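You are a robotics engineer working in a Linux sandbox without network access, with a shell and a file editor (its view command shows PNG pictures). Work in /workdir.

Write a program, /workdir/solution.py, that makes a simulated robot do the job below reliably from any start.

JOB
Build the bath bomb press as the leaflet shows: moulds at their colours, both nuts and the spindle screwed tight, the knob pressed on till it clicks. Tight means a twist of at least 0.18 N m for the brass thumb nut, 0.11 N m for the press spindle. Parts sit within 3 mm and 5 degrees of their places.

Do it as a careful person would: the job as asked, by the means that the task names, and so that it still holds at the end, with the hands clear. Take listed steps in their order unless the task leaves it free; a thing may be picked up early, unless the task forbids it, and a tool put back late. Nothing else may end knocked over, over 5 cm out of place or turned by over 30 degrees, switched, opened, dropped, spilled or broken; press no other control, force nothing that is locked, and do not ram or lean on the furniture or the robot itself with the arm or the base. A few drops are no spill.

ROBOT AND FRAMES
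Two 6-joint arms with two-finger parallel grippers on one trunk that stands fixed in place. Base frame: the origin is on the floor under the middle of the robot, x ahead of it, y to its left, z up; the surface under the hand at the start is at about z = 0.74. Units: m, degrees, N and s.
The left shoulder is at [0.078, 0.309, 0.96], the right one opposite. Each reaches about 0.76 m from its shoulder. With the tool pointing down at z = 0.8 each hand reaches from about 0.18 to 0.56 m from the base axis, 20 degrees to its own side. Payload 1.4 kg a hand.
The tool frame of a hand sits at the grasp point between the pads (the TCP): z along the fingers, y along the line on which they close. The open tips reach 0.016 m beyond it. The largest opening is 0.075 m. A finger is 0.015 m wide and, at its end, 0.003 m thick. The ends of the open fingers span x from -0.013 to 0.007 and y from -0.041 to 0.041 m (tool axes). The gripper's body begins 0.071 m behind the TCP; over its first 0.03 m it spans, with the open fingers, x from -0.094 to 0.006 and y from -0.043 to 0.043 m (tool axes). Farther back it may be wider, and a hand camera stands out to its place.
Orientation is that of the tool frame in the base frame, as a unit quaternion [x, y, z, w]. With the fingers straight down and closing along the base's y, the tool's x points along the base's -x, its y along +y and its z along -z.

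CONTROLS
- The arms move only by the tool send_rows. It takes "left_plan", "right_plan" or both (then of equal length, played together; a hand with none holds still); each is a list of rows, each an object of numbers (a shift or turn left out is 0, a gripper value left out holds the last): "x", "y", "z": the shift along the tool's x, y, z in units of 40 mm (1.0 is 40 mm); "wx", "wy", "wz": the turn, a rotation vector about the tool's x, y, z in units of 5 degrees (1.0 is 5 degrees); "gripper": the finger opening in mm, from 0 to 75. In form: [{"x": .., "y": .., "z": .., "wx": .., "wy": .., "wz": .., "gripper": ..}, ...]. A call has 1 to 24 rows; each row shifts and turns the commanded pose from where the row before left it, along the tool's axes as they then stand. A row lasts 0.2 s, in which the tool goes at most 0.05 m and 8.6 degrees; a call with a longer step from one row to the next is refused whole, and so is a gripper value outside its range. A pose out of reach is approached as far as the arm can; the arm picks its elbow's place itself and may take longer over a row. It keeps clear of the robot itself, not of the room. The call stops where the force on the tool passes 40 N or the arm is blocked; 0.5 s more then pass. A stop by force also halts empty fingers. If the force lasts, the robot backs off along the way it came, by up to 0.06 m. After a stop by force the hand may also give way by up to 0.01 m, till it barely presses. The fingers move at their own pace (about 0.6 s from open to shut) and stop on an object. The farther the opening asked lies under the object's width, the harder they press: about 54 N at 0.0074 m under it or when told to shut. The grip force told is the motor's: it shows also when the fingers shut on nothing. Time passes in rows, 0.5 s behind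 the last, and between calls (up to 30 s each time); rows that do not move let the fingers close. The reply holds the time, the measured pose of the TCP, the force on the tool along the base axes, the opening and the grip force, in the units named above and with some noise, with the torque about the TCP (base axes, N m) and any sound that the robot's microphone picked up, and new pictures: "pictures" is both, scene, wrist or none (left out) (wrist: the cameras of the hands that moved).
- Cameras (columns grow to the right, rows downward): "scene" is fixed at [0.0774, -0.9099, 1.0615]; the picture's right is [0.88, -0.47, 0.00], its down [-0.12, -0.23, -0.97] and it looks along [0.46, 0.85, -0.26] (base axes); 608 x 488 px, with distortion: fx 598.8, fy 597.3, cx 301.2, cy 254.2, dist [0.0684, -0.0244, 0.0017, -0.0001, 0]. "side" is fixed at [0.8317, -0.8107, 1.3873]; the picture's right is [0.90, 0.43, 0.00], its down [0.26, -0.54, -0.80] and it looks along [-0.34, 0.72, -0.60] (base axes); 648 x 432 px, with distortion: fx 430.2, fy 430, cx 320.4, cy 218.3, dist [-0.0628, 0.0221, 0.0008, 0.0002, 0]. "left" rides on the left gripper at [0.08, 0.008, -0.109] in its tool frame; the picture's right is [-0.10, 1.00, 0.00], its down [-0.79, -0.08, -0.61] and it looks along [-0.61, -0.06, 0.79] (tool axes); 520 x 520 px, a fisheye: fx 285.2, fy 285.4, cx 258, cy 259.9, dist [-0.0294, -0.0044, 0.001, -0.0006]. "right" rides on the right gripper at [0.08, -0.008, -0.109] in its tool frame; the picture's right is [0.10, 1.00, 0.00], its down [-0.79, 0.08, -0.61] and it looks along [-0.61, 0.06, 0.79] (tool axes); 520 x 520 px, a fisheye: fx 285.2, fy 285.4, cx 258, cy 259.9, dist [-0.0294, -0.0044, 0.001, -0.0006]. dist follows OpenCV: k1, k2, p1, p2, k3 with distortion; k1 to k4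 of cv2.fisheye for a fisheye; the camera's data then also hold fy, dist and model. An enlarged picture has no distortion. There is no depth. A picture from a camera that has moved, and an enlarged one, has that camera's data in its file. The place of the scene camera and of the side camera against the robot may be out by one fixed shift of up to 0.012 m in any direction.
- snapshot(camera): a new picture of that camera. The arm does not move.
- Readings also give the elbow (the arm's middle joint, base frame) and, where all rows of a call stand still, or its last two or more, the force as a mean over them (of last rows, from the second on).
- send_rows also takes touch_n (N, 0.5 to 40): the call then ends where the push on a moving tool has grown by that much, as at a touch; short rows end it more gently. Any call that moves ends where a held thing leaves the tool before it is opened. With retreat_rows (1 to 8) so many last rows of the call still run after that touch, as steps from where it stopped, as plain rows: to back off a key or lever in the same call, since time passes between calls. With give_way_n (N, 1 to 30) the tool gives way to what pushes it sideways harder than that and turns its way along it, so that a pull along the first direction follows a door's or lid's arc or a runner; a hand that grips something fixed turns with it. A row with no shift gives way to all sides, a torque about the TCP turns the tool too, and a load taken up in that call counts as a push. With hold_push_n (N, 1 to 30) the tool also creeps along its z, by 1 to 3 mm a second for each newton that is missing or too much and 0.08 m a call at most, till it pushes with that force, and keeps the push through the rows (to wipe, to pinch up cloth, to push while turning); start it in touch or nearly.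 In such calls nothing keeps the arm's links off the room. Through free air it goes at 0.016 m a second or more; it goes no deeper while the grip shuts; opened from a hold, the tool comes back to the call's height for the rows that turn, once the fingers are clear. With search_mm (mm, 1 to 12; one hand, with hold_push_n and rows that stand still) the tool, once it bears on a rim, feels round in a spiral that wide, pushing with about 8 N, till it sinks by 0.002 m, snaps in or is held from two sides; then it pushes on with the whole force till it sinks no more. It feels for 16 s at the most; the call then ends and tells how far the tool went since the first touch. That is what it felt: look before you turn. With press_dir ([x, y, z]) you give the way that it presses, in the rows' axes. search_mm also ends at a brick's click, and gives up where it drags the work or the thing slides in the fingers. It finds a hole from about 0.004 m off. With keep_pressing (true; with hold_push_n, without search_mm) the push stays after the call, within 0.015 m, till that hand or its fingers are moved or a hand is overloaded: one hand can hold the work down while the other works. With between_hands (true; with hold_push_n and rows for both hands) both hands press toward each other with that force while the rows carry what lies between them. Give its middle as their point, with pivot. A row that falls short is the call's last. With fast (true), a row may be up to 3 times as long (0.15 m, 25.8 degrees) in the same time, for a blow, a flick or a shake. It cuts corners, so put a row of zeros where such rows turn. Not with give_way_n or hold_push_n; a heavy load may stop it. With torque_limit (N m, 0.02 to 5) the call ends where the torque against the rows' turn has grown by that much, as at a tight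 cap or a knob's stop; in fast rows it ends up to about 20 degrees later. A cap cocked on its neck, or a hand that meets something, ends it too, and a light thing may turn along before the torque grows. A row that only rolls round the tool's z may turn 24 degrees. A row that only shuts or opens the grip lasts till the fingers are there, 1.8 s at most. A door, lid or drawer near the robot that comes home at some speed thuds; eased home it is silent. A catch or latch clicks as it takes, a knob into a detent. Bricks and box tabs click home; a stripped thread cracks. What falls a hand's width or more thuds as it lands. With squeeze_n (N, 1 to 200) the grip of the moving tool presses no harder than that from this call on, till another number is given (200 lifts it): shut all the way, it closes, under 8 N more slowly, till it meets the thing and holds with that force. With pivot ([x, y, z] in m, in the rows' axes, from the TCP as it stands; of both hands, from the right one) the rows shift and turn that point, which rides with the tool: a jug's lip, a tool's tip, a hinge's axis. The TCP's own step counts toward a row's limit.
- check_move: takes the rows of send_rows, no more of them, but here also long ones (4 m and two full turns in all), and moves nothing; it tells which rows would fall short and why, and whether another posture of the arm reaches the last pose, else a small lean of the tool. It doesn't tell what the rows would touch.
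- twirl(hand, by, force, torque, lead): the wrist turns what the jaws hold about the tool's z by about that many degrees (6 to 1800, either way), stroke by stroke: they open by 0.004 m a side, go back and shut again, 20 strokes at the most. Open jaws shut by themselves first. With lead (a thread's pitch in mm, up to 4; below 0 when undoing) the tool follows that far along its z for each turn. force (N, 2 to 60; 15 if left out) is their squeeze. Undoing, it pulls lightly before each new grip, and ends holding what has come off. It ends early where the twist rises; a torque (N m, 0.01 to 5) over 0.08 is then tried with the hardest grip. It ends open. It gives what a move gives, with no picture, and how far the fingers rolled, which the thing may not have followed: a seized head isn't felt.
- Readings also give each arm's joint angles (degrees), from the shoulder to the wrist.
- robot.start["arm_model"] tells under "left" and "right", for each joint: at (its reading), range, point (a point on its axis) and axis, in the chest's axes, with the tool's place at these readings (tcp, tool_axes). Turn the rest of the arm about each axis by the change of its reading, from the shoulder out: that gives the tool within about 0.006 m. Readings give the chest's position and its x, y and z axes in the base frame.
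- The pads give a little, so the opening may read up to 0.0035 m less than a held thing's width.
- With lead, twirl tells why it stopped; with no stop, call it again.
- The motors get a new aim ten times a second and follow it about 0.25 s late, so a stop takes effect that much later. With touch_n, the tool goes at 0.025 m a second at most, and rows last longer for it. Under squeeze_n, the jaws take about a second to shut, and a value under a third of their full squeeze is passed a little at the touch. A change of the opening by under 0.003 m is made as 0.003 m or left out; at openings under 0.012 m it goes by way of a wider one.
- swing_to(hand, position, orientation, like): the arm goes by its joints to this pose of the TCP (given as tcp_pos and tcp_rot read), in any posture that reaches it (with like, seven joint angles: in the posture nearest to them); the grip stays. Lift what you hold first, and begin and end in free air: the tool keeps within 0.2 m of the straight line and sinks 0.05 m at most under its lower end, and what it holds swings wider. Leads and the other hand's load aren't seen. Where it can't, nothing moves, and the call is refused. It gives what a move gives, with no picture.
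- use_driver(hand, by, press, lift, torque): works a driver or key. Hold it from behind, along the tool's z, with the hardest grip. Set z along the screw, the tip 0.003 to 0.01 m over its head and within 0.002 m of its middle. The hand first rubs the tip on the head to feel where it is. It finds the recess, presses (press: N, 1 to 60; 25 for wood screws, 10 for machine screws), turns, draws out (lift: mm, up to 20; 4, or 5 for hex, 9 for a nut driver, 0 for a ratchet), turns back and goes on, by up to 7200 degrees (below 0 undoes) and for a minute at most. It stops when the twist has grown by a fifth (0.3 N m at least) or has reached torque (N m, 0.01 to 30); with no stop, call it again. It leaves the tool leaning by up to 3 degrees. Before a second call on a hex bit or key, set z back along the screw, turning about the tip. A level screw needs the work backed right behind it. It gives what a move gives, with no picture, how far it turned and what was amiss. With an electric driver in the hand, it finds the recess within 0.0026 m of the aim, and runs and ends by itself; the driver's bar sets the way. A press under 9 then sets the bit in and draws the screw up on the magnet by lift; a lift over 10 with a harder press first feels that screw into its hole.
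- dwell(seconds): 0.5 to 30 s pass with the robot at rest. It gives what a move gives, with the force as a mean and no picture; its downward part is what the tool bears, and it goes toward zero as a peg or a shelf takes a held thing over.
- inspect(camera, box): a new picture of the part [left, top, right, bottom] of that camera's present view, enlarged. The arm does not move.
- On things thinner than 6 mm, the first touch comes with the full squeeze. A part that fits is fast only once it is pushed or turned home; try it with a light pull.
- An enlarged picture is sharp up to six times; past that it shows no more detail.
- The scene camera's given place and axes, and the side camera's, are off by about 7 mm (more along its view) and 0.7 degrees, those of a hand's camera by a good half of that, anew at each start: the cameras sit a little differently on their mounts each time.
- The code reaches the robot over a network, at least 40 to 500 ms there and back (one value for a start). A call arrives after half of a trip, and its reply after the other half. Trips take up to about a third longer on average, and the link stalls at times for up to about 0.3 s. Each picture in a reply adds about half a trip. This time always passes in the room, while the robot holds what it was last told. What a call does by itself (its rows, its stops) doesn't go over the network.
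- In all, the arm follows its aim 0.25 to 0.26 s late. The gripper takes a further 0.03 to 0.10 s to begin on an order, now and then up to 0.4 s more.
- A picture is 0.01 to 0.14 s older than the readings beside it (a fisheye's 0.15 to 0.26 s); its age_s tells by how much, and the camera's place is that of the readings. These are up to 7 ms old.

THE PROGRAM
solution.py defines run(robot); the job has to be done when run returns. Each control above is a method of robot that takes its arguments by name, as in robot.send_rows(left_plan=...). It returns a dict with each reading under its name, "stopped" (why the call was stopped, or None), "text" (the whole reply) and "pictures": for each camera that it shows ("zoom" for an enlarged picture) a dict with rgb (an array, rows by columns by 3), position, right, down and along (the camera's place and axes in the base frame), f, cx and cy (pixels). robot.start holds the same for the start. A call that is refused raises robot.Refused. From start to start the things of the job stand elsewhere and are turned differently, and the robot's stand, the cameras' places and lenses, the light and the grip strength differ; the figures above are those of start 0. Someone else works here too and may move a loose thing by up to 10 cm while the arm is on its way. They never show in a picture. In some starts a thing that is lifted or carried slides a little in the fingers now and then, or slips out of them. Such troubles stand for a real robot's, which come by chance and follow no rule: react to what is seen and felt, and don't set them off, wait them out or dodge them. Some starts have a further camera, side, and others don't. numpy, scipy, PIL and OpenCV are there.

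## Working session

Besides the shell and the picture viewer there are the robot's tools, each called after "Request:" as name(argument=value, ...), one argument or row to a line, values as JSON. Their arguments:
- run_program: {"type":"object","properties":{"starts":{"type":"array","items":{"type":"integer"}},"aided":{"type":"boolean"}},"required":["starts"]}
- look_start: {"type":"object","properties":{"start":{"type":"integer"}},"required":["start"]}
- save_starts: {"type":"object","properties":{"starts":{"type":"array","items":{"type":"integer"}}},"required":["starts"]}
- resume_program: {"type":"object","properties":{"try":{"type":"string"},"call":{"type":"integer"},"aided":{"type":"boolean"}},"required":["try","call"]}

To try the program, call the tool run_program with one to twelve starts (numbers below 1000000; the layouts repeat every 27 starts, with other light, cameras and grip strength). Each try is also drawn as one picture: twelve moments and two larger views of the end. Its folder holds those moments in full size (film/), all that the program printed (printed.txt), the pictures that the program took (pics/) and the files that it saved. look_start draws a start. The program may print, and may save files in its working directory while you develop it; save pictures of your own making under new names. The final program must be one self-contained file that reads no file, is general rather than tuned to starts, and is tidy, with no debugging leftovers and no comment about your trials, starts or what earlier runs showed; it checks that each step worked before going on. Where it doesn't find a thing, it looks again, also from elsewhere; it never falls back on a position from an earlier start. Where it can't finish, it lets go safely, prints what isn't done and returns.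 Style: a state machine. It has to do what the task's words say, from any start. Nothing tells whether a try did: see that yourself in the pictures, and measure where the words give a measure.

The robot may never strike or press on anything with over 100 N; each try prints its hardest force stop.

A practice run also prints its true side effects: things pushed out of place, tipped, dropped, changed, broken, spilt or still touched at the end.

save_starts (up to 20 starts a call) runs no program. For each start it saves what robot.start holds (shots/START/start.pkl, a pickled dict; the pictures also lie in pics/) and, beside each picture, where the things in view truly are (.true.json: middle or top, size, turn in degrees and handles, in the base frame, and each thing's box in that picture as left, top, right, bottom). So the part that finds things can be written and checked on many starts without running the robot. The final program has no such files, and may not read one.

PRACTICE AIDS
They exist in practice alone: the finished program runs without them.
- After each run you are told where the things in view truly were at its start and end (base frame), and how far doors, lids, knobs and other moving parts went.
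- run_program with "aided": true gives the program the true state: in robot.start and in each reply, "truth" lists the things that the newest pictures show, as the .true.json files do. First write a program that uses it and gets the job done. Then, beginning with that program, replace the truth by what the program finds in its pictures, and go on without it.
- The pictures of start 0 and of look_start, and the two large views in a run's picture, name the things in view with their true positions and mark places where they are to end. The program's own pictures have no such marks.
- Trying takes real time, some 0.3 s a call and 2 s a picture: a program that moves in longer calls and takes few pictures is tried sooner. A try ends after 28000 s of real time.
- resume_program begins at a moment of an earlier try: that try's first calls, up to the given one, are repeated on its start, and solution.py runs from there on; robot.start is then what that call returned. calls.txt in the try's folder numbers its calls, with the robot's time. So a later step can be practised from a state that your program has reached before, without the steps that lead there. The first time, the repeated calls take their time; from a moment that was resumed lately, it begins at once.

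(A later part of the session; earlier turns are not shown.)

```bash
cd /workdir && cat src/p2_view.py src/p2_shape.py src/p2_parts.py
```

```text
# ---------------------------------------------------------------- pictures

GAMMA = 2.2
# Against the grey gripper: log red/green, log blue/green, their spreads, least and most log brightness.
PALETTE = {'pink': (0.61, 0.24, 0.12, 0.05, -9, 9), 'yellow': (0.17, -1.45, 0.06, 0.35, -9, 9),
           'teal': (-1.15, 0.02, 0.3, 0.06, -9, 9), 'red': (0.88, 0.04, 0.18, 0.09, -9, 9),
           'brass': (0.19, -1.0, 0.07, 0.22, -9, 9), 'blue': (-0.33, 0.19, 0.08, 0.05, -9, 9),
           'white': (0.0, -0.02, 0.04, 0.05, 0.55, 9), 'cream': (0.01, -0.1, 0.03, 0.03, 0.4, 9),
           'black': (-0.03, 0.02, 0.07, 0.09, -9, 0.7), 'steel': (-0.03, 0.0, 0.06, 0.04, 0.2, 9),
           'mirror': (0.03, -0.11, 0.06, 0.1, 0.1, 1.1)}
COLOURS = list(PALETTE)


class View:
    """A hand camera's picture with its lens; focus is the place that it was taken to search."""

    def __init__(self, picture):
        self.rgb, self.focus = picture['rgb'], None
        self.size = np.array(self.rgb.shape[1::-1])
        self.focal = np.array([picture['f'], picture['fy']])
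        self.centre = np.array([picture['cx'], picture['cy']])
        self.bends = [*picture['dist'][::-1], 1]
        self.light = cv2.GaussianBlur((self.rgb.astype('float32') + 6) ** GAMMA, (0, 0), 0.7)
        self.charts = {}

    def project(self, points):
        out = norm(points[..., :2]) + 1e-9
        angle = np.arctan2(out, points[..., 2])
        bent = angle * np.polyval(self.bends, np.minimum(angle ** 2, 2))
        return points[..., :2] * (bent / out)[..., None] * self.focal + self.centre

    def inside(self, pixels, margin=4):
        framed = ((pixels > margin) & (pixels < self.size - 1 - margin)).all(-1)
        return framed & (norm(pixels - self.centre) < self.focal[0] - margin)

    def sample(self, image, pixels):
        flat = pixels.astype('float32').reshape(len(pixels), -1, 2)
        found = cv2.remap(image, flat[..., 0], flat[..., 1], cv2.INTER_LINEAR, borderMode=cv2.BORDER_REPLICATE)
        return found.reshape(pixels.shape[:-1] + (-1,))

    def trace(self, placed, edges):
        """Pixels and normals of edge points, and how a twist of the thing moves them along the normals."""
        points = edges[:, :3]
        pixels = self.project(carry(placed, points))
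        moves = np.array([self.project(carry(placed, points + 1e-5 * axis)) - pixels for axis in np.eye(3)]) / 1e-5
        normals = unit(np.einsum('anb,na->nb', moves, edges[:, 3:]))[:, ::-1] * (-1, 1)
        slope = np.einsum('anb,nb->na', moves, normals)
        return pixels, normals, np.hstack([slope, np.cross(points, slope)])

    def nearest_edges(self, pixels, normals, reach):
        """How far along each normal the picture has an edge, and how strong that is."""
        steps = np.arange(-reach - 1.5, reach + 1.51, 0.5)
        beside = np.array([-1.5, 0, 1.5])[:, None] * (normals[:, None, None, ::-1] * (-1, 1))
        profile = self.sample(self.light, pixels[:, None, None] + steps[:, None, None] * normals[:, None, None] + beside).mean(2)
        rise = norm((profile[:, 4:] - profile[:, :-4]) * profile.mean(1, keepdims=True) ** (0.5 / GAMMA - 1)) / (4 * GAMMA)
        steps, middle = steps[3:-3], rise[:, 1:-1]
        peaks = (middle >= rise[:, :-2]) & (middle > rise[:, 2:]) & (middle > 0.25 * middle.max(1, keepdims=True))
        merit = peaks * np.sqrt(middle) * np.exp(-0.5 * (steps / (0.7 * reach + 0.5)) ** 2)
        best = merit.argmax(1)
        before, top, after = (rise[np.arange(len(best)), best + k] for k in range(3))
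        offsets = steps[best] + np.clip(0.25 * (before - after) / np.minimum(before - 2 * top + after, -1e-6), -0.5, 0.5)
        return offsets, top * peaks.any(1)

    def chart(self, blur):
        """Eight maps of edges by direction, then one map for each colour."""
        if blur not in self.charts:
            if not self.charts:
                self.charts[0] = np.concatenate([edge_maps(self.light), colour_maps(self.light)])
            self.charts[blur] = np.array([cv2.GaussianBlur(layer, (0, 0), blur) for layer in self.charts[0]])
            self.charts[blur][:8] *= np.sqrt(max(blur, 1))
        return self.charts[blur]

    def rate(self, placed, moves, edges, spots, colours, blur, free=None):
        """How well the picture shows a thing after each of these twists; only edges where free is set count."""
        normals = self.trace(placed, edges)[1]
        layers = np.concatenate([np.round(np.arctan2(normals[:, 1], normals[:, 0]) * 8 / np.pi).astype(int) % 8, 8 + colours])
        points, chart, rates = np.vstack([edges[:, :3], spots]).astype('float32'), self.chart(blur), []
        for batch in np.array_split(moves, 1 + len(moves) // 1000):
            turned = placed[:3, :3] @ Rotation.from_rotvec(batch[:, 3:]).as_matrix()
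            pixels = self.project(points @ turned.transpose(0, 2, 1) + carry(placed, batch[:, None, :3]))
            pixels = np.clip(pixels + 0.5, 0, self.size - 1).astype(int)
            found = chart[layers, pixels[..., 1], pixels[..., 0]]
            if free is not None:
                found[:, :len(edges)] *= free[pixels[..., 1], pixels[..., 0]][:, :len(edges)]
            rates.append(found[:, :len(edges)].mean(1) * (0.2 + (found[:, len(edges):].mean(1) if len(spots) else 0.8)))
        return np.concatenate(rates)


def edge_maps(light):
    level = light ** (0.5 / GAMMA)
    across, down = cv2.Sobel(level, cv2.CV_32F, 1, 0) / 8, cv2.Sobel(level, cv2.CV_32F, 0, 1) / 8
    rises = np.array([norm(across * np.cos(a) + down * np.sin(a)) for a in np.arange(8) * np.pi / 8], 'float32')
    rises = np.maximum(rises - np.roll(rises, 4, 0), 0)
    return rises / (rises + 0.4)


def colour_maps(light):
    logs = np.log(light) / GAMMA
    logs -= np.median(logs[395:500:3, 200:330:3], axis=(0, 1))
    red, blue, level = logs[..., 0] - logs[..., 1], logs[..., 2] - logs[..., 1], logs.mean(2)
    return np.array([np.clip(0.5 + 3 * np.minimum(level - least, most - level), 0, 1)
                     / (1 + ((((red - r) / dr) ** 2 + ((blue - b) / db) ** 2) / 7) ** 2)
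                     for r, b, dr, db, least, most in PALETTE.values()])


# ---------------------------------------------------------------- shapes

class Shape:
    """A thing's edges, coloured spots and solids in its own frame, given in millimetres.

    Of a smooth thing only the contour shows; its upper edges run anticlockwise, its lower ones clockwise.
    A deck is the height at which other things may come to lie on it. A long thing looks much the same
    when it is shifted along its length by slide; span is how far from its middle the posts pass through it.
    A fit counts as a sighting if its merit is over sure.
    """

    def __init__(self, mass=0.0, round=False, reversible=False, smooth=False, deck=None, slide=0, sure=0.5):
        self.mass, self.round, self.reversible, self.smooth, self.deck = mass, round, reversible, smooth, deck
        self.slide, self.sure = np.diag(spread((0, slide, 0), 0) ** 2), sure
        self.span = 0.0
        self.edges = np.zeros((0, 6))
        self.spots = np.zeros((0, 3))
        self.colours = np.zeros(0, int)
        self.sides, self.tubes, self.hulls = [], [], []
        self.cloud = np.zeros((0, 3))

    def line(self, *corners, spacing=8):
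        for a, b in itertools.pairwise(np.array(corners, float)):
            count = max(2, int(norm(b - a) / spacing + 0.5))
            points = a + (b - a) * ((np.arange(count) + 0.8) / (count + 0.6))[:, None]
            self.edges = np.vstack([self.edges, np.hstack([points * MM, np.tile(unit(b - a), (count, 1))])])

    def rectangle(self, x0, x1, y0, y1, z, spacing=8):
        self.line((x0, y0, z), (x1, y0, z), (x1, y1, z), (x0, y1, z), (x0, y0, z), spacing=spacing)

    def ring(self, radius, z, x=0, y=0):
        points = circle(radius, z, x, y, int(12 + radius))
        along = unit(np.roll(points, -1, 0) - np.roll(points, 1, 0))
        self.edges = np.vstack([self.edges, np.hstack([points * MM, along])])

    def rings(self, *circles):
        for radius, z in circles:
            self.ring(radius, z)

    def band(self, colour, *circles):
        self.paint(colour, np.vstack([circle(radius, z) for radius, z in circles]))

    def paint(self, colour, points):
        self.spots = np.vstack([self.spots, np.array(points) * MM])
        self.colours = np.append(self.colours, [COLOURS.index(colour)] * len(points))

    def hull(self, corners):
        hull = ConvexHull(np.array(corners, float) * MM)
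        self.hulls.append(np.unique(hull.equations.round(6), axis=0))
        for face, others in enumerate(hull.neighbors):
            for k, other in enumerate(others):
                if other > face and hull.equations[face, :3] @ hull.equations[other, :3] < 0.98:
                    a, b = hull.points[np.delete(hull.simplices[face], k)]
                    self.cloud = np.vstack([self.cloud, np.linspace(a, b, 2 + int(norm(b - a) / (12 * MM)))])

    def box(self, x0, x1, y0, y1, z0, z1, outlined=True):
        self.hull(list(itertools.product((x0, x1), (y0, y1), (z0, z1))))
        for z in (z0, z1) * outlined:
            self.rectangle(x0, x1, y0, y1, z)

    def tube(self, radius, z0, z1, x=0, y=0, bore=0, outlined=True):
        self.tubes.append(np.array([x, y, bore, radius, z0, z1]) * MM)
        rings = [circle(radius, z, x, y, 6 + int(radius / 3)) for z in np.linspace(z0, z1, 2 + int((z1 - z0) / 15))]
        self.cloud = np.vstack([self.cloud, np.vstack(rings) * MM])
        if outlined:
            self.sides.append(self.tubes[-1])

    @cached_property
    def middle(self):
        return (self.cloud.min(0) + self.cloud.max(0)) / 2

    @cached_property
    def centre(self):
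        """The centre of mass."""
        if not self.round:
            return self.middle
        _, _, bore, radius, z0, z1 = np.transpose(self.tubes)
        return np.average((z0 + z1) / 2, weights=(radius ** 2 - bore ** 2) * (z1 - z0)) * Z

    @cached_property
    def radius(self):
        return norm(self.cloud - self.middle).max()

    def outline(self, eye):
        """Points on the edges, with the edges' directions, and on the flanks as seen from eye."""
        rays = eye - self.edges[:, :3]
        found = [self.edges[np.cross(self.edges[:, 3:], rays)[:, 2] * rays[:, 2] > 0] if self.smooth else self.edges]
        for x, y, _, radius, z0, z1 in self.sides:
            count = 2 + int((z1 - z0) / (7 * MM))
            heights = z0 + (z1 - z0) * (np.arange(count) + 0.8) / (count + 0.6)
            half = np.arccos(min(radius / norm(eye[:2] - (x, y)), 1))
            for angle in bearing(eye[:2] - (x, y)) + np.array([-half, half]):
                found.append([[x + radius * np.cos(angle), y + radius * np.sin(angle), z, 0, 0, 1] for z in heights])
        return np.vstack(found)

    def hides(self, points, eye, grow):
        """Which points the solids, grown by so much, hide from eye."""
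        rays, hidden = eye - points + 1e-9, np.zeros(len(points), bool)
        for planes in self.hulls:
            slope = rays @ planes[:, :3].T
            cut = (grow - planes[:, 3] - points @ planes[:, :3].T) / slope
            hidden |= np.where(slope > 0, cut, 1).min(1, initial=1) > np.where(slope < 0, cut, 0).max(1, initial=0)
        flat = np.square(rays[:, :2]).sum(1)
        for x, y, bore, radius, z0, z1 in self.tubes:
            ends = np.sort((np.array([z0 - grow, z1 + grow]) - points[:, 2:]) / rays[:, 2:])
            out = points[:, :2] - (x, y)
            nearest = -(out * rays[:, :2]).sum(1) / flat
            passing = np.square(out).sum(1) - nearest ** 2 * flat
            outer, inner = (np.sqrt(np.maximum(r * r - passing, 0) / flat) for r in (radius + grow, max(bore - grow, 0)))
            enter = np.maximum(np.maximum(ends[:, 0], 0), nearest - outer)
            leave = np.minimum(np.minimum(ends[:, 1], 1), nearest + outer)
            hidden |= (leave > enter) & ((enter < nearest - inner) | (leave > nearest + inner))
        return hidden

    def gap(self, points):
        """The points' distances from the solids; negative inside."""
        gaps = [(points @ planes[:, :3].T + planes[:, 3]).max(1) for planes in self.hulls]
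        for x, y, _, radius, z0, z1 in self.tubes:
            gaps.append(np.maximum(norm(points[:, :2] - (x, y)) - radius, abs(points[:, 2] - (z0 + z1) / 2) - (z1 - z0) / 2))
        return np.min(gaps, 0)


def circle(radius, z, x=0, y=0, count=12):
    angles = (np.arange(count) + 0.5) * 2 * np.pi / count
    return np.column_stack([x + radius * np.cos(angles), y + radius * np.sin(angles), np.full(count, z)])


def grid(*axes):
    return np.array(list(itertools.product(*axes)), float)


# ---------------------------------------------------------------- the kit

TABLE = 0.740
POCKETS = {'teal': -78, 'yellow': 0, 'pink': 78}
POST = 137.0
SPINDLE_STAND = np.array([39.6, -65, 4])


def base_shape():
    shape = Shape(0.35, deck=0)
    shape.box(-53.3, 42.7, -160, 160, -16.6, 0)
    for colour, y in POCKETS.items():
        shape.ring(28.3, 0, y=y)
        shape.rectangle(-50.3, -34.3, y - 22, y + 22, 0)
        shape.paint(colour, grid((-46.3, -38.3), (y - 15, y - 5, y + 5, y + 15), [0]))
    for y in (-POST, POST):
        shape.tube(5.9, 0, 97.4, y=y)
        shape.tube(3.9, 97.4, 120, y=y)
        shape.ring(5.9, 97.4, y=y)
        shape.ring(3.4, 120, y=y)
    return shape


def lower_shape(colour):
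    shape = Shape(0.04, round=True)
    shape.tube(27, 0, 5, outlined=False)
    shape.tube(21.9, 5, 30)
    shape.rings((27, 0), (27, 5), (21.9, 30))
    shape.band(colour, (16, 30), (23.9, 5), (22, 18), (20, 0))
    return shape


def upper_shape(colour):
    shape = Shape(0.05, round=True, deck=35.3)
    shape.tube(21.9, 0, 25.8)
    shape.tube(27, 25.8, 35.3)
    shape.rings((21.9, 0), (27, 25.8), (27, 35.3))
    shape.band(colour, (23, 35.3), (22.9, 10), (16, 0))
    return shape


def pipe_shape(colour, radius, bore, height):
    shape = Shape(0.03, round=True, reversible=True)
    shape.tube(radius, 0, height, bore=bore)
    shape.rings((radius, 0), (radius, height), (bore, height), (bore, -0.1))
    shape.band(colour, ((radius + bore) / 2, height), (radius + 0.1, 0.4 * height), (radius + 0.1, 0.8 * height))
    return shape


def nut_shape():
    shape = Shape(0.06, round=True)
    shape.tube(9, 0, 5.3, outlined=False)
    shape.tube(14.5, 5.3, 14)
    shape.tube(14.2, 14, 15, outlined=False)
    shape.rings((14.5, 5.3), (14.2, 15), (4.2, 15), (9, 0), (4.2, 0))
    shape.band('brass', (10, 15), (14.6, 10), (11.7, 5.3))
    return shape


def slab_shape(colour, half, height, holes):
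    shape = Shape(0.36, reversible=True, deck=height, slide=20, sure=0.65)
    shape.span = POST * MM
    shape.box(-half, half, -155, 155, 0, height, outlined=False)
    for z, side in itertools.product((0, height), (1, -1)):
        shape.line((side * half, -155, z), (side * half, 155, z), spacing=12)
        shape.line((-half, side * 155, z), (half, side * 155, z), spacing=4)
    for x, y in itertools.product((-half, half), (-155, 155)):
        shape.line((x, y, 0), (x, y, height), spacing=4)
    along = (-149, -110, -70, -25, 25, 70, 110, 149)
    for z, (y, radius) in itertools.product((0, height), holes):
        shape.ring(radius, z, y=y)
    shape.paint(colour, grid((-0.6 * half, 0.6 * half), along, (0, height)))
    shape.paint(colour, grid((-half, half), along, [height / 2]))
    return shape


def spindle_shape():
    shape = Shape(0.1, round=True)
    shape.tube(4.6, 0, 23)
    shape.tube(5.6, 23, 35, outlined=False)
    shape.tube(14, 35, 51)
    shape.tube(4, 51, 61)
    shape.rings((4.6, 0), (14, 35), (14, 51), (4, 61))
    shape.band('mirror', (14.1, 43))
    shape.band('steel', (9, 51))
    return shape


def knob_shape():
    shape = Shape(0.03, round=True, smooth=True)
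    shape.tube(12, 0, 10.5)
    shape.tube(23.4, 10.5, 24, outlined=False)
    angles = np.linspace(0, 2 * np.pi, 37)
    lobes = 25.75 + 1.85 * np.cos(6 * angles)
    for z, way in (23, 1), (11.5, -1):
        shape.line(*np.column_stack([lobes * np.cos(angles), way * lobes * np.sin(angles), np.full(37, z)]))
    shape.line(*circle(12, 0)[np.arange(12, -1, -1) % 12])
    shape.band('black', (17, 24), (19, 10.5), (23.9, 17))
    shape.cloud = np.vstack([shape.cloud, circle(27.2, 10.5, count=18) * MM, circle(27.2, 24, count=18) * MM])
    return shape


def tray_shape(colour, x, y, **traits):
    shape = Shape(**traits)
    shape.box(-x, x, -y, y, 0, 3.5, outlined=False)
    for side in (1, -1):
        shape.box(side * x, side * (x - 2.7), -y, y, 0, 10, outlined=False)
        shape.box(-x, x, side * y, side * (y - 2.7), 0, 10, outlined=False)
        for inset, z in (0, 0.3), (0, 10), (2.7, 10):
            shape.line((side * (x - inset), 14 - y, z), (side * (x - inset), y - 14, z), spacing=14)
            shape.line((14 - x, side * (y - inset), z), (x - 14, side * (y - inset), z), spacing=14 * x / y)
    shape.paint(colour, grid(np.linspace(10 - x, x - 10, 4), np.linspace(10 - y, y - 10, 6), [4]))
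    return shape


def cream_tray_shape():
    shape = tray_shape('cream', 85.5, 110.3)
    shape.box(21.6, 57.6, -83, -47, 4, 43.5)
    shape.ring(6.5, 43.5, 39.6, -65)
    for y in (10, 70):
        shape.tube(4, 4, 19.4, 39, y)
        shape.ring(4, 19.4, 39, y)
    return shape


def blue_tray_shape():
    shape = tray_shape('blue', 59.5, 172.7, deck=15, slide=30)
    for y in (-90, 90):
        shape.box(-55.5, 55.5, y - 4, y + 4, 4, 15.5, outlined=False)
        shape.rectangle(-55.5, 55.5, y - 4, y + 4, 16)
    return shape


@lru_cache(200)
def hand_shape(opening, with_camera=True):
    shape = Shape()
    for side in (1, -1):
        def finger(*corners):
            return (np.array(corners) + (0, opening / MM / 2, 0)) * (1, side, 1)
        shape.line(*finger((7.06, 2.62, 14.82), (7.07, 7.39, -12.33), (7.2, 20.79, -44.88)), spacing=3)
        shape.line(*finger((6.02, 0.02, 15.44), (-6.44, -0.42, 13.21), (-53.08, 1.99, -40.99)), spacing=6)
        waist = [(7, 0, -12), (7, 7.4, -12), (-29, 0, -12), (-29, 7.4, -12)]
        shape.hull(finger(*grid([7], (0, 3), [15.5]), *grid([-7], (0, 3), [13.2]), *waist))
        shape.hull(finger(*grid((7, -60), (0, 21), [-45]), *grid((7, -80), (0, 26), [-60]), *waist))
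    shape.box(-94, 7, -63, 63, -71, -58, outlined=False)
    shape.box(-94, 7, -46, 46, -105, -71, outlined=False)
    shape.tube(36, -240, -105, x=-44, outlined=False)
    if with_camera:
        shape.box(69, 107, -23, 23, -139, -100, outlined=False)
        shape.box(-15, 69, -14, 14, -127, -113, outlined=False)
    return shape


def berth_shape():
    """The room round a hand that the robot keeps the other one out of."""
    shape = Shape()
    shape.box(-57, 35, -73, 73, -30, 43, outlined=False)
    shape.box(-122, 35, -91, 91, -133, -30, outlined=False)
    shape.box(-15, 135, -51, 51, -167, -72, outlined=False)
    shape.tube(64, -240, -133, x=-44, outlined=False)
    return shape


BERTH = berth_shape()
SHAPES = {'black tray': tray_shape('black', 129.5, 129.5), 'cream tray': cream_tray_shape(),
          'blue tray': blue_tray_shape(), 'base': base_shape(),
          **{colour + ' lower mould': lower_shape(colour) for colour in POCKETS},
          **{colour + ' upper mould': upper_shape(colour) for colour in POCKETS},
          'sleeve': pipe_shape('white', 27.4, 23.9, 52), 'tube': pipe_shape('black', 10.5, 6.6, 63),
          'plate': slab_shape('steel', 22, 10, [(-POST, 6.7), (POST, 6.7)]),
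          'bar': slab_shape('red', 15, 14, [(-POST, 4.6), (0, 6.3), (POST, 4.6)]),
          'nut': nut_shape(), 'spindle': spindle_shape(), 'knob': knob_shape()}


@lru_cache
def stances(name):
    """The ways a part may rest with its centre over the origin, upright first, each with its two feet along x."""
    shape, found = SHAPES[name], []
    out = norm(shape.cloud[:, :2]) if shape.round else shape.cloud[:, 0]
    hull = ConvexHull(np.column_stack([np.append(out, -out), np.tile(shape.cloud[:, 2], 2)]).round(5))
    for (across, up, height), ends in zip(hull.equations, hull.points[hull.simplices]):
        rest = pose(turn(np.arctan2(across, -up) * Y), (0, 0, -height))
        rest[:2, 3] -= carry(rest, shape.centre)[:2]
        feet = np.sort(carry(rest, np.insert(ends, 1, 0, axis=1))[:, 0])
        mirrored = across < -0.01 or shape.reversible and up > 0.99
        if feet[1] - feet[0] > 7.9 * MM and max(feet[0], -feet[1]) < 0.8 * MM and not mirrored:
            found.append((rest, feet))
    return sorted(found, key=lambda stance: -stance[0][2, 2])


def resting_poses(name, upset):
    """The poses over the origin in which to look for a thing: as it is laid out, or any way at all."""
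    shape = SHAPES[name]
    spins = [yawed(angle * DEG) for angle in ((0, 20, 40) if shape.smooth else (0,))]
    if not upset and shape.round:
        return [shift((4 if name == 'spindle' else 2) * MM * Z) @ spin for spin in spins]
    if not upset:
        rests = [pose()]
        if shape.mass:
            (flat, _), (edge, _) = stances(name)[:2]
            rests = [shift(lift * MM * Z) @ rest for lift, rest in ((15, flat), (2, flat), (2, edge))]
        return [yawed(yaw * DEG) @ rest for rest in rests for yaw in range(-8, 9, 4)]
    yaws = np.arange(0, 180 if shape.reversible else 360, 12 if shape.round else 4) * DEG
    return [shift(2 * MM * Z) @ yawed(yaw) @ rest @ spin for rest, _ in stances(name) for spin in spins
            for yaw in ((0,) if shape.round and abs(rest[2, 2]) > 0.99 else yaws)]
```

```bash
cd /workdir && ls runs | tail -8; grep -n "" runs/023_start56/notes.txt | awk -F: '{ $1=""; print }' | awk '$1>=385' | cut -c1-200 | head -150
```

```text
022_start27
022_start28
022_start29
022_start51
023_start55
023_start56
023_start68
023_start73
  385  545     look l base 0.64
  385  545     align [ 0.86  0.14 -1.47 -0.06  0.01 -0.1 ]
  386  546     align [-0.73 -1.29  0.28 -0.3   0.25 -0.1 ]
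  387  547     align [ 2.26  2.7   2.85  0.1  -0.47  0.07]
  388  548     align [-1.41 -2.62 -2.63  0.02  0.25 -0.1 ]
  389  549     align [ 0.12  0.87  2.71 -0.06  0.01  0.23]
  392  552     look r base 0.94 plate 0.91
  393  552     look l base 0.61
  393  552   entered [-0.47 -0.41 -9.33 -0.21  0.29  0.19]
  393  552 == lower plate right
  395  554     look r base 0.89 plate 0.96
  396  554   shifted plate [ 0.24  0.9   0.91  1.78  0.11 -0.09] 0.74 0.82
  396  554     look l base 0.62
  396  554   seated [-0.2   1.1   6.41  1.75  0.15  0.22]
  396  554 == release plate right
  399  558   shifted base [ 1.28 -3.25  0.07 -0.09 -0.08 -0.31] 0.77 0.92
  399  558     look r base 0.92 plate 0.90
  400  558   shifted base [-0.48  3.83  0.21 -0.06  0.17  0.73] 0.42 0.65
  400  558     look l base 0.65 plate 0.88
  400  558   sits [-0.57  0.07  1.66] [ 0.53  0.09 -1.8 ] 1.3
  400  558 == tick_off plate right
  400  558   ticked [-0.08 -0.05 63.01]
  400  558 == choose plate right
  400  558   sits [ 350.7  -160.09 -107.85] [ 367.52 -158.9   -88.59] 4.0
  400  558 == plan bar right
  400  558   plan right False -0.81 0.68 [ 0.   -0.5  -0.87] [ 652.2  -152.66  755.24] [-0.    0.07  1.  ]
  400  558 == grasp bar right
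  400  558   route left 0.97 0.0
  401  567   route right 0.887 -0.3
  403  571   shifted blue tray [ 1.75  2.47  0.31 -0.33  0.03 -0.29] 0.55 0.71
  403  571     look r bar 0.93 blue  0.71
  403  571   at grasp [ -2.86  -2.64 -52.76   0.79  -0.39  -0.25]
  405  573     look r bar 0.95
  405  573   at grasp [ -0.84   0.81 -28.54  -0.22   0.07   0.14]
  407  575   shifted bar [ 2.06 -1.55 -0.37  0.06 -0.05  0.14] 0.47 0.92
  407  575     look r bar 0.92
  407  575   at grasp [-1.9  -1.83 -4.36  0.28  0.14 -0.06]
  409  576     look r bar 0.93
  409  576   at grasp [-1.61 -2.13 -3.97  0.27  0.16 -0.05]
  411  579 TROUBLE the right hand is held up
  411  579 == recover bar right
  414  582   shifted bar [ 1.7   2.52  0.93 -0.03 -1.03  0.61] 0.68 0.89
  414  582     look r bar 0.89
  414  582 == choose bar right
  414  582   sits [ 352.89 -158.52 -107.13] [ 373.22 -157.11  -88.16] 4.2
  414  582 == plan bar right
  414  582   plan right False -0.7 0.68 [ 0.   -0.5  -0.87] [ 656.12 -150.92  755.8 ] [-0.02  0.07  1.  ]
  414  582 == grasp bar right
  414  582   route right 0.821 -0.4
  416  590   shifted blue tray [ 2.85  0.44  0.38 -0.21 -0.03  0.63] 0.54 0.73
  416  590     look r bar 0.98 blue  0.73
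  416  590   at grasp [ -0.47  -0.48 -49.58   0.52   0.28   0.2 ]
  418  592   shifted bar [ 0.1  -3.48 -0.25  0.04  0.07 -0.26] 0.72 0.95
  418  592     look r bar 0.95
  418  592   at grasp [ -3.68  -3.07 -32.13   0.41  -0.41  -0.28]
  420  593   shifted bar [-0.72  0.84 -0.76  0.06  0.02  0.23] 0.85 0.95
  420  593     look r bar 0.95
  420  593   at grasp [  2.15   1.02 -25.38  -0.19   0.61   0.32]
  422  595   shifted bar [ 6.76 -1.22 -0.91  0.04 -0.03  0.98] 0.15 0.9
  422  595     look r bar 0.90
  422  595   at grasp [-1.46  1.29 -8.78  0.26  0.51  0.83]
  424  597   shifted bar [ 4.35  0.42  0.48 -0.07 -0.14  0.75] 0.18 0.91
  424  597     look r bar 0.91
  424  597   at grasp [-0.93  0.43 -7.    0.15  0.19  0.44]
  426  600 TROUBLE the right hand is held up
  426  600 == recover bar right
  429  602   shifted bar [ 5.32  0.37  1.29 -0.14 -0.09  1.  ] 0.21 0.95
  429  602     look r bar 0.95
  429  602 == choose bar right
  429  602   sits [ 362.22 -159.99 -107.05] [ 395.44 -157.34  -88.59] 4.0
  429  602 == plan bar right
  429  602   plan right False -0.87 0.68 [ 0.   -0.5  -0.87] [ 671.91 -151.58  755.53] [-0.02  0.07  1.  ]
  429  602 == grasp bar right
  429  602   route right 0.821 -1.6
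  431  609   shifted blue tray [10.16 -3.49  0.37 -0.06 -0.03  3.03] 0.26 0.65
  431  609     look r bar 0.94 blue  0.65
  431  609   at grasp [  0.6    0.84 -50.56   0.32   0.14   0.12]
  433  611   shifted bar [-0.1  -2.52 -0.56  0.11  0.04 -0.19] 0.77 0.95
  433  611     look r bar 0.95
  433  611   at grasp [ -2.36  -2.58 -31.16   0.61   0.19  -0.22]
  435  612     look r bar 0.91
  435  612   at grasp [ -0.11  -0.4  -27.86  -0.14  -0.12   0.02]
  437  614     look r bar 0.89
  437  614   at grasp [-0.95 -3.46 -3.65  0.38 -0.3   0.11]
  439  617 TROUBLE the right hand is held up
  439  617 == recover bar right
  442  620   shifted bar [ 0.25  2.91  0.85 -0.15 -0.13  0.48] 0.79 0.96
  442  620     look r bar 0.96
  442  620 == choose bar right
  442  620   sits [ 360.85 -158.87 -107.65] [ 395.96 -155.96  -88.88] 4.1
  442  620 == plan bar right
  442  620   plan right False -0.89 0.68 [ 0.   -0.5  -0.87] [ 671.47 -150.34  755.09] [-0.02  0.07  1.  ]
  442  620 == grasp bar right
  442  620   route right 0.819 -1.8
  444  626   shifted blue tray [ 1.98 -0.16  0.16 -0.01 -0.14  0.06] 0.69 0.78
  444  626     look r bar 0.96 blue  0.78
  444  626   at grasp [  0.2   -0.82 -50.21   0.44   0.09  -0.12]
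  446  628   shifted bar [ 0.25 -2.73 -0.19  0.04  0.08 -0.07] 0.76 0.97
  446  628     look r bar 0.97
  446  628   at grasp [ -2.37  -2.48 -30.78   0.4    0.32  -0.2 ]
  448  630     look r bar 0.92
  448  630   at grasp [ -0.26   2.07 -26.13  -0.03  -0.05   0.03]
  450  632     look r bar 0.89
  450  632   at grasp [-0.62 -3.95 -4.39  0.49 -0.19  0.19]
  452  634 TROUBLE the right hand is held up
  452  634 == recover bar right
  455  637   shifted bar [-0.07  2.43  0.82 -0.15 -0.01 -0.08] 0.81 0.95
  455  637     look r bar 0.95
  455  637 == choose bar right
  455  637   sits [ 361.59 -159.24 -108.13] [ 395.95 -156.38  -88.69] 4.2
  455  637 == plan bar right
  455  637   plan right False -1.18 0.68 [ 0.   -0.5  -0.87] [ 671.75 -150.67  755.18] [-0.02  0.07  1.  ]
  455  637 == grasp bar right
  455  637   route right 0.825 -1.5
  457  643     look r bar 0.96 blue  0.78
  457  643   at grasp [  0.96   0.36 -47.8   -0.19   0.09  -0.03]
  459  645   shifted bar [-0.07 -2.26 -0.53  0.08  0.11 -0.15] 0.78 0.96
  459  645     look r bar 0.96
  459  645   at grasp [ -2.39  -2.26 -30.95   0.67   0.08  -0.04]
  461  646     look r bar 0.96
  461  646   at grasp [ -0.21  -1.45 -29.69  -0.07   0.14  -0.05]
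  463  650 TROUBLE the right hand is held up
  463  650 == recover bar right
  466  653   shifted bar [ 2.1   2.32  2.96  0.1  -0.45  1.32] 0.3 0.95
  466  653     look r bar 0.95
  466  653 == choose bar right
  466  653   sits [ 360.13 -158.91 -106.16] [ 400.34 -155.31  -87.72] 4.0
  466  653 == plan bar right
  466  653   plan right False -1.09 0.68 [ 0.   -0.5  -0.87] [ 673.17 -150.02  756.76] [-0.02  0.07  1.  ]
  466  653 == grasp bar right
  466  653   route right 0.825 -1.8
  468  660   shifted blue tray [ 0.82 -0.69  0.18 -0.03 -0.    0.  ] 0.65 0.73
  468  660     look r bar 0.91 blue  0.73
  468  660   at grasp [  0.09  -1.11 -49.48  -0.06   0.02   0.23]
  470  662     look r bar 0.84
  470  662   at grasp [ -2.41  -4.33 -31.36   0.25  -0.11  -0.14]
  472  663     look r bar 0.89
  472  663   at grasp [ -0.13   4.74 -24.27  -0.54   0.09  -0.22]
  474  665     look r bar 0.93
  474  665   at grasp [ -0.48  -4.04 -31.89   0.31  -0.23   0.03]
  476  666   shifted bar [-0.32  1.41 -0.11  0.02  0.02  0.13] 0.84 0.95
  476  666     look r bar 0.95
  476  666   at grasp [  1.1    0.53 -26.74   0.31   0.18   0.21]
  478  668   shifted bar [ 0.58 -2.94 -0.38  0.04  0.03 -0.27] 0.7 0.89
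  478  668     look r bar 0.89
  478  668   at grasp [-1.67 -3.54 -4.    0.56 -0.13 -0.21]
  480  671 TROUBLE the right hand is held up
  480  671 == recover bar right
  483  674     look r bar 0.23
  483  674   lost bar [ 674.37 -151.29  755.52]
```

```bash
cd /workdir && cat cl.py t41.py t42.py t43.py rp.py tools.py ov.py
```

```text
import sys; from tools import *
from lib import *
run,a,b=sys.argv[1].replace(':','_start'),int(sys.argv[2]),int(sys.argv[3]); L=load(run)
for i in range(a,b+1):
    n,k,r=L[i]
    if n=='snapshot': print(i,'snap',k['camera']); continue
    sides=[s for s in('left','right') if s+'_plan' in k]
    for s in sides:
        print(i,s[0],len(k[s+'_plan']),{x:y for x,y in k.items() if 'plan' not in x},'t%.0f'%r.get('clock',0),np.round(r[s+'_tcp_pos'],3),np.round(np.array(r[s+'_joint angles'])[JOINTS]),'F',r[s+'_contact_force'],'g',r[s+'_grip_width'],r['stopped'] or '', (r['text'].split('\n')[0][:150] if len(sys.argv)>4 else ''))
from rp import *
import sys
for a in sys.argv[1:]:
    run,n=a.rsplit(':',1); J,_=at(run,int(n)); W=J.world
    for arm in J.arms:
        sd=np.sqrt(np.diag(W.cov))
        print(a,arm.side[0],'off',arm.errors[:6]/DEG,'flex',arm.errors[6:12]/DEG,'stand',arm.errors[18:]/spread(1,1))
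        print('      sd     ',sd[arm.block][:6]/DEG,'    ',sd[arm.block][6:12]/DEG,'cam',sd[arm.camera.block]/spread(1,1), np.degrees(arm.limits[5]))
from rp import *
import sys
run,a,b=sys.argv[1],int(sys.argv[2]),int(sys.argv[3]); L=load(run.replace(':','_start')); lib.shown=lambda *a:None; lib.note=lambda *a:None
oc=Rig.call
def call(s,c,**k):
    r=oc(s,c,**k)
    for arm in s.arms:
        if arm.side+'_plan' in k and s.robot.n>=a: print(s.robot.n,arm.side[0],'q',arm.q/DEG,'goal-q',(arm.goal-arm.q)/DEG,'aim-q',(arm.aim-arm.q)/DEG,'read',arm.reading[:3,3]/MM,'F',r[arm.side+'_contact_force'],r[arm.side+'_ft_torque'])
    return r
Rig.call=call
cps=sorted(int(f[-8:-4]) for f in glob.glob('runs/%s/st/*.pkl'%run.replace(':','_start')))
for c,d in zip(cps,cps[1:]+[b]):
    if d>a and c<b:
        J,state=at(run,c,min(d,b),L); go(J,state)
# per-picture true camera pose (in the run's own world frame) by fitting all static things jointly
from rp import *
import sys
run,side=sys.argv[1],sys.argv[2]; R=run.replace(':','_start'); L=load(R); lib.shown=lambda *a:None; lib.note=lambda *a:None
J0,_=at(run,int(sys.argv[3]),L=L); W0=J0.world; st=int(run.split(':')[1])
T=truth_poses(st); Bend=eval(sys.argv[4]); G=J0.base.local@inverse(Bend)   # true -> run frame
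stat=[(k,G@p) for k,p in T if k in('plate','bar','nut')]
rows=[]; last=L[0][2]
for i,(n,k,r) in enumerate(L):
    if 'left_tcp_pos' in r: last=r
    if n=='snapshot' and k['camera']==side and (i<19 or i>36):
        W=undump(dump(W0)); W.things=[]; arm=W.arms[side=='right']
        for a in W.arms: a.read(last); a.held=None; a.hand.shape=hand_shape(a.opening); a.errors[12:18]=0; a.seen_from=a.q
        W.cov*=0; W.doubt(arm,np.r_[np.zeros(12),np.array([1,1.5,1.5,3,1.5,1])*DEG,spread(3,0.1)])
        for k_,p in stat+[('base',G@(Bend if i>36 else T[0][1]))]: W.add(k_,p,np.diag(spread(0.3,0.05)**2))
        v=View(r['pictures'][side]); v.arm=arm; before=arm.pose(); v.screens=[(inverse(arm.camera.local),arm.hand.shape)]
        best=(0,None)
        for t in W.things:
            if t.name!='nut':
                placed,slope=W.relation(t,arm.camera)
                f=fit_shape(v,t.shape,placed,slope@W.cov@slope.T,v.screens+W.screens(arm.camera.pose(),t))
                if f and f.count>40 and f.merit(0.3)>best[0]: best=f.merit(0.3),t
        if best[1] is None: continue
        for t in [best[1]]+[t for t in W.things if t is not best[1]]: lib.SIGHT=0.5; t.shape.sure=0.5; W.match(v,t)
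        d=to_twist(arm.pose()@inverse(before)); d[:3]=(arm.pose()-before)[:3,3]
        print(i,arm.q.round(3)/DEG//1,'tcp',d[:3]/MM,'rot',d[3:]/DEG,'dq',arm.errors[12:18]/DEG,*['%s%.2f'%(t.name[:2],t.fit.merit()) for t in W.things if t.fit],flush=True)
        rows.append((i,arm.q,arm.pose(),best[0]))
pickle.dump(rows,open('/tmp/cam.pkl','wb'))
import lib
from lib import *
from tools import *
class End(Exception): pass
class Replay:
    class Refused(Exception): pass
    def __init__(s,L,n,end): s.L=L; s.n=n; s.end=end; s.start=L[0][2]
    def __getattr__(s,name):
        def f(**k):
            if s.n>=s.end: raise End
            s.n+=1; m,kk,r=s.L[s.n]
            if m!=name or k.get('camera')!=kk.get('camera'): raise End('diverged at %d: %s %s'%(s.n,name,m))
            return r
        return f
def at(run,n,end=10**6,L=None):
    run=run.replace(':','_start'); L=L or load(run)
    if n==0: J=Job(Replay(L,0,end)); return J,J.survey
    f=max(f for f in glob.glob('runs/%s/st/*.pkl'%run) if int(f[-8:-4])<=n); J,state=restore(f); J.robot=Replay(L,int(f[-8:-4]),end)
    for a in J.arms: a.hand.shape=hand_shape(a.opening)
    return J,state
def go(J,state,until=None):
    try:
        while state and not(until and until(J,state)):
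            try: state=state()
            except Trouble as e: lib.note('TROUBLE',e); state=J.recover
    except End as e:
        if e.args: print(e)
    return state
def looks(run,a,b,pick=lambda J,v:True):
    """re-absorbs each logged picture from the checkpoints; yields job, view"""
    run=run.replace(':','_start'); L=load(run); got=[]; keep=lib.shown,lib.note; lib.note=lambda *a:None
    cps=sorted(int(f[-8:-4]) for f in glob.glob('runs/%s/st/*.pkl'%run))
    for c,d in zip(cps,cps[1:]):
        if a<=c<b and c:
            J,state=at(run,c,d,L)
            def sh(rig,v):
                v.eye=v.arm.camera.pose(); v.n=J.robot.n; v.things=[(t.name,t.pose(),t.fit,t is v.arm.held) for t in J.world.things]; v.charts={}; v.side=v.arm.side; got.append(v)
            lib.shown=sh; go(J,state)
    lib.shown,lib.note=keep; return got
import pickle,glob,cv2,numpy as np
from mont import mont
def load(d):
    f=open(glob.glob(f'/workdir/runs/{d}/log.pkl')[0],'rb'); L=[]
    while True:
        try: x=pickle.load(f)
        except Exception: break
        if isinstance(x,list): return [e[:3] for e in x]
        L.append(x)
    return L
def shots(L,cams=('left','right')):
    out=[]; last={}
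    for i,(n,k,r) in enumerate(L):
        last={**last,**r}; out+=[(i,c,last) for c in r.get('pictures',{}) if c in cams]
    return out
def overlay(W,v,things=None,sc=1.5):
    import lib
    im=cv2.resize(v.rgb,None,fx=sc,fy=sc,interpolation=cv2.INTER_CUBIC); im=(255*np.clip(im/np.percentile(im,99),0,1)**0.8).astype('uint8'); cam=v.arm.camera.pose()
    for t in things or W.things+[v.arm.hand]:
        Z=lib.inverse(cam)@t.pose(); h=t is v.arm.hand
        e=lib.visible(v,t.shape,Z,[] if h else v.screens+W.screens(cam,t),h)[0]
        col=(0,255,0) if t.fit and t.fit.merit()>0.4 else (255,0,0)
        for u in v.project(lib.carry(Z,e[:,:3])): cv2.circle(im,tuple(int(x) for x in ((u+0.5)*sc-0.5)*16),12,col,-1,cv2.LINE_AA,4)
    return im
np.set_printoptions(precision=2,suppress=True,linewidth=190)
KIND={'press base':'base','mould sleeve':'sleeve','stop tube':'tube','brass thumb nut':'nut','wide press plate':'plate','red head bar':'bar'}
def truth_poses(start):
    from truth import things
    from lib import turn,pose,Z,DEG
    O=[]
    for t in things(start%27):
        k=KIND.get(t['name'],t['name']); R=turn(Z*(t['yaw']+90)*DEG) if k in('base','plate','bar') else np.eye(3)
        p=np.array([*t['centre'][:2],t['foot_top_z'][0]])
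        if k=='base': p+=R@[0.0055,0,0.019]
        O.append((k,pose(R,p)))
    return sorted(O,key=lambda o:o[0]!='base')
def replay_truth(d,extra=()):
    """views with camera poses in the true frame"""
    import lib
    L=load(d); W=lib.World(L[0][2]); V=[]
    for k,T in truth_poses(int(d.split('start')[1])):
        W.things.append(W.enrol(lib.Body(k,lib.SHAPES[k],None,T),lib.spread((0.4,0.4,0.15),(0.05,0.05,0.3 if k in('base','plate','bar') else 0))))
    last=L[0][2]
    for i,(n,k,r) in enumerate(L):
        if 'left_tcp_pos' in r: last=r
        for c,p in r.get('pictures',{}).items():
            side=k.get('camera') if c=='zoom' else c
            if side not in('left','right') or i==0: continue
            for a in W.arms: a.read(last)
            v=lib.View(p); a=W.arms[side=='right']; W.absorb(v,a,{}); v.eye=a.camera.pose(); v.i=i; v.fits=[(t,t.fit) for t in W.things if t.fit]; V.append(v)
    return W,V
def rays(v,uv):
    d=(np.asarray(uv,float)-v.centre)/v.focal
    if v.fisheye is None: return np.concatenate([d,np.ones_like(d[...,:1])],-1)
    r=np.linalg.norm(d,axis=-1,keepdims=True)+1e-9; t=r.copy()
    for _ in range(6): t=r/np.polyval([*v.fisheye[::-1],1],t*t)
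    return np.concatenate([d/r*np.sin(t),np.cos(t)],-1)
def hit(v,uv,val,ax=2):
    d=rays(v,uv)@v.eye[:3,:3].T; o=v.eye[:3,3]; return o+d*((val-o[ax])/d[...,ax])[...,None]
def ortho(v,x0,x1,y0,y1,z,res=0.0005):
    import lib
    g=np.stack(np.meshgrid(np.arange(x1,x0,-res),np.arange(y1,y0,-res),indexing='ij'),-1); P=np.dstack([g,np.full(g.shape[:2],z)])
    u=v.project(lib.carry(lib.inverse(v.eye),P)).astype('float32'); return cv2.remap(v.rgb,u[...,0],u[...,1],cv2.INTER_CUBIC)
import sys,cv2,glob
from mont import mont
ims=[];lab=[]
for a in sys.argv[1:]:
    if '_' in a or ':' in a: run=a if '_' in a else a.replace(':','_start'); continue
    F=sorted(glob.glob(f'/workdir/runs/{run}/ov/*.jpg')); f=min(F,key=lambda f:abs(int(f[-8:-4])-int(a))); ims.append(cv2.imread(f)[...,::-1]); lab.append(run[9:]+':'+f[-8:-4])
n=len(ims); mont(ims,'/workdir/v/a.png',3 if n>4 or n==3 else 2,620 if n>4 or n==3 else 780,gain=False,labels=lab)
```

```bash
cd /workdir && export OMP_NUM_THREADS=1; python ov.py 023:56 403 405 409 414 424 483; python cl.py 023:56 400 414; python t42.py 023:56 400 412
```

```text
400 snap left
401 l 10 {} t567 [0.3  0.42 0.97] [-22.  11.  96.  76.  92. -23.] F [2.3, 0.0, 0.3] g 0.0642  
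402 r 15 {} t571 [ 0.64 -0.14  0.82] [ 23.  61.  59.  30. 102. -77.] F [3.3, 0.9, -0.3] g 0.0446  
403 snap right
404 r 5 {} t573 [ 0.65 -0.14  0.8 ] [ 22.  66.  53.  32. 102. -77.] F [-1.5, -1.1, -0.5] g 0.0446  
405 snap right
406 r 5 {} t575 [ 0.67 -0.14  0.78] [ 21.  73.  44.  33. 102. -78.] F [-2.4, -0.5, 1.2] g 0.0446  
407 snap right
408 r 2 {} t576 [ 0.67 -0.14  0.78] [ 21.  73.  44.  33. 102. -78.] F [-2.7, 0.6, 2.0] g 0.0446  
409 snap right
410 r 2 {} t578 [ 0.67 -0.14  0.78] [ 21.  73.  44.  33. 101. -78.] F [-3.0, 0.1, 3.8] g 0.0446  
411 r 4 {} t579 [ 0.67 -0.14  0.78] [ 21.  73.  43.  34. 101. -78.] F [-0.8, -0.9, -0.5] g 0.0446  
412 r 1 {'squeeze_n': 200} t580 [ 0.67 -0.14  0.78] [ 21.  73.  44.  32. 101. -78.] F [1.7, 0.3, 0.4] g 0.0566  
413 r 7 {} t582 [ 0.67 -0.14  0.83] [ 22.  69.  41.  39. 102. -78.] F [1.2, 1.2, -0.6] g 0.0566  
414 snap right
401 l q [-21.68  11.09  95.3   76.29  91.6  -23.13] goal-q [-0.14  0.29 -0.59  0.12 -0.47 -0.45] aim-q [-0.25 -0.06  0.06 -0.02 -0.17 -0.67] read [303.7 420.2 969.7] F [2.3, 0.0, 0.3] [0.01, -0.03, 0.01]
402 r q [ 22.59  60.78  58.59  30.38 102.03 -77.26] goal-q [-0.12  0.64 -0.85  1.01 -0.27  0.14] aim-q [-0.18  0.43 -0.32  0.17 -0.04 -0.04] read [ 643.  -140.7  819.1] F [3.3, 0.9, -0.3] [-0.02, 0.03, 0.0]
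404 r q [ 22.    66.28  52.65  31.84 101.88 -77.17] goal-q [-0.14 -0.08  0.22 -0.43  0.   -0.31] aim-q [-0.32  0.36 -0.1   0.09 -0.04 -0.35] read [ 652.1 -143.3  796.2] F [-1.5, -1.1, -0.5] [0.0, -0.01, 0.01]
406 r q [ 21.37  72.99  44.14  32.95 101.72 -78.18] goal-q [-0.09  0.16  0.47 -0.31 -0.18  0.16] aim-q [-0.41  0.52  0.37 -0.22 -0.22 -0.19] read [ 668.5 -143.7  776.4] F [-2.4, -0.5, 1.2] [-0.04, -0.01, -0.03]
408 r q [ 21.33  73.24  43.75  33.08 101.7  -78.22] goal-q [-0.25  0.43 -0.07 -0.14 -0.32 -0.12] aim-q [-0.66  0.94  0.29 -0.42 -0.54 -0.31] read [ 669.1 -143.9  775.9] F [-2.7, 0.6, 2.0] [-0.02, 0.06, -0.03]
410 r q [ 21.11  73.32  43.64  32.77 101.16 -78.42] goal-q [-0.03  0.41 -0.02  0.14  0.21  0.07] aim-q [-0.69  1.36  0.28 -0.59 -0.33 -0.24] read [ 670.9 -144.3  775.8] F [-3.0, 0.1, 3.8] [0.02, 0.06, -0.03]
411 r q [ 21.32  73.44  42.48  34.02 101.25 -78.11] goal-q [-0.22 -0.12  1.16 -1.26 -0.08 -0.31] aim-q [ 0.   -0.62  1.16 -0.9   0.18 -0.05] read [ 670.5 -142.1  779.3] F [-0.8, -0.9, -0.5] [-0.01, -0.01, 0.0]
412 r q [ 21.4   72.8   43.73  32.32 101.5  -78.24] goal-q [-0.08  0.64 -1.25  1.71 -0.25  0.13] aim-q [-0.08  0.64 -1.25  1.71 -0.25  0.13] read [ 672.7 -141.1  781.9] F [1.7, 0.3, 0.4] [0.01, -0.03, 0.02]
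```

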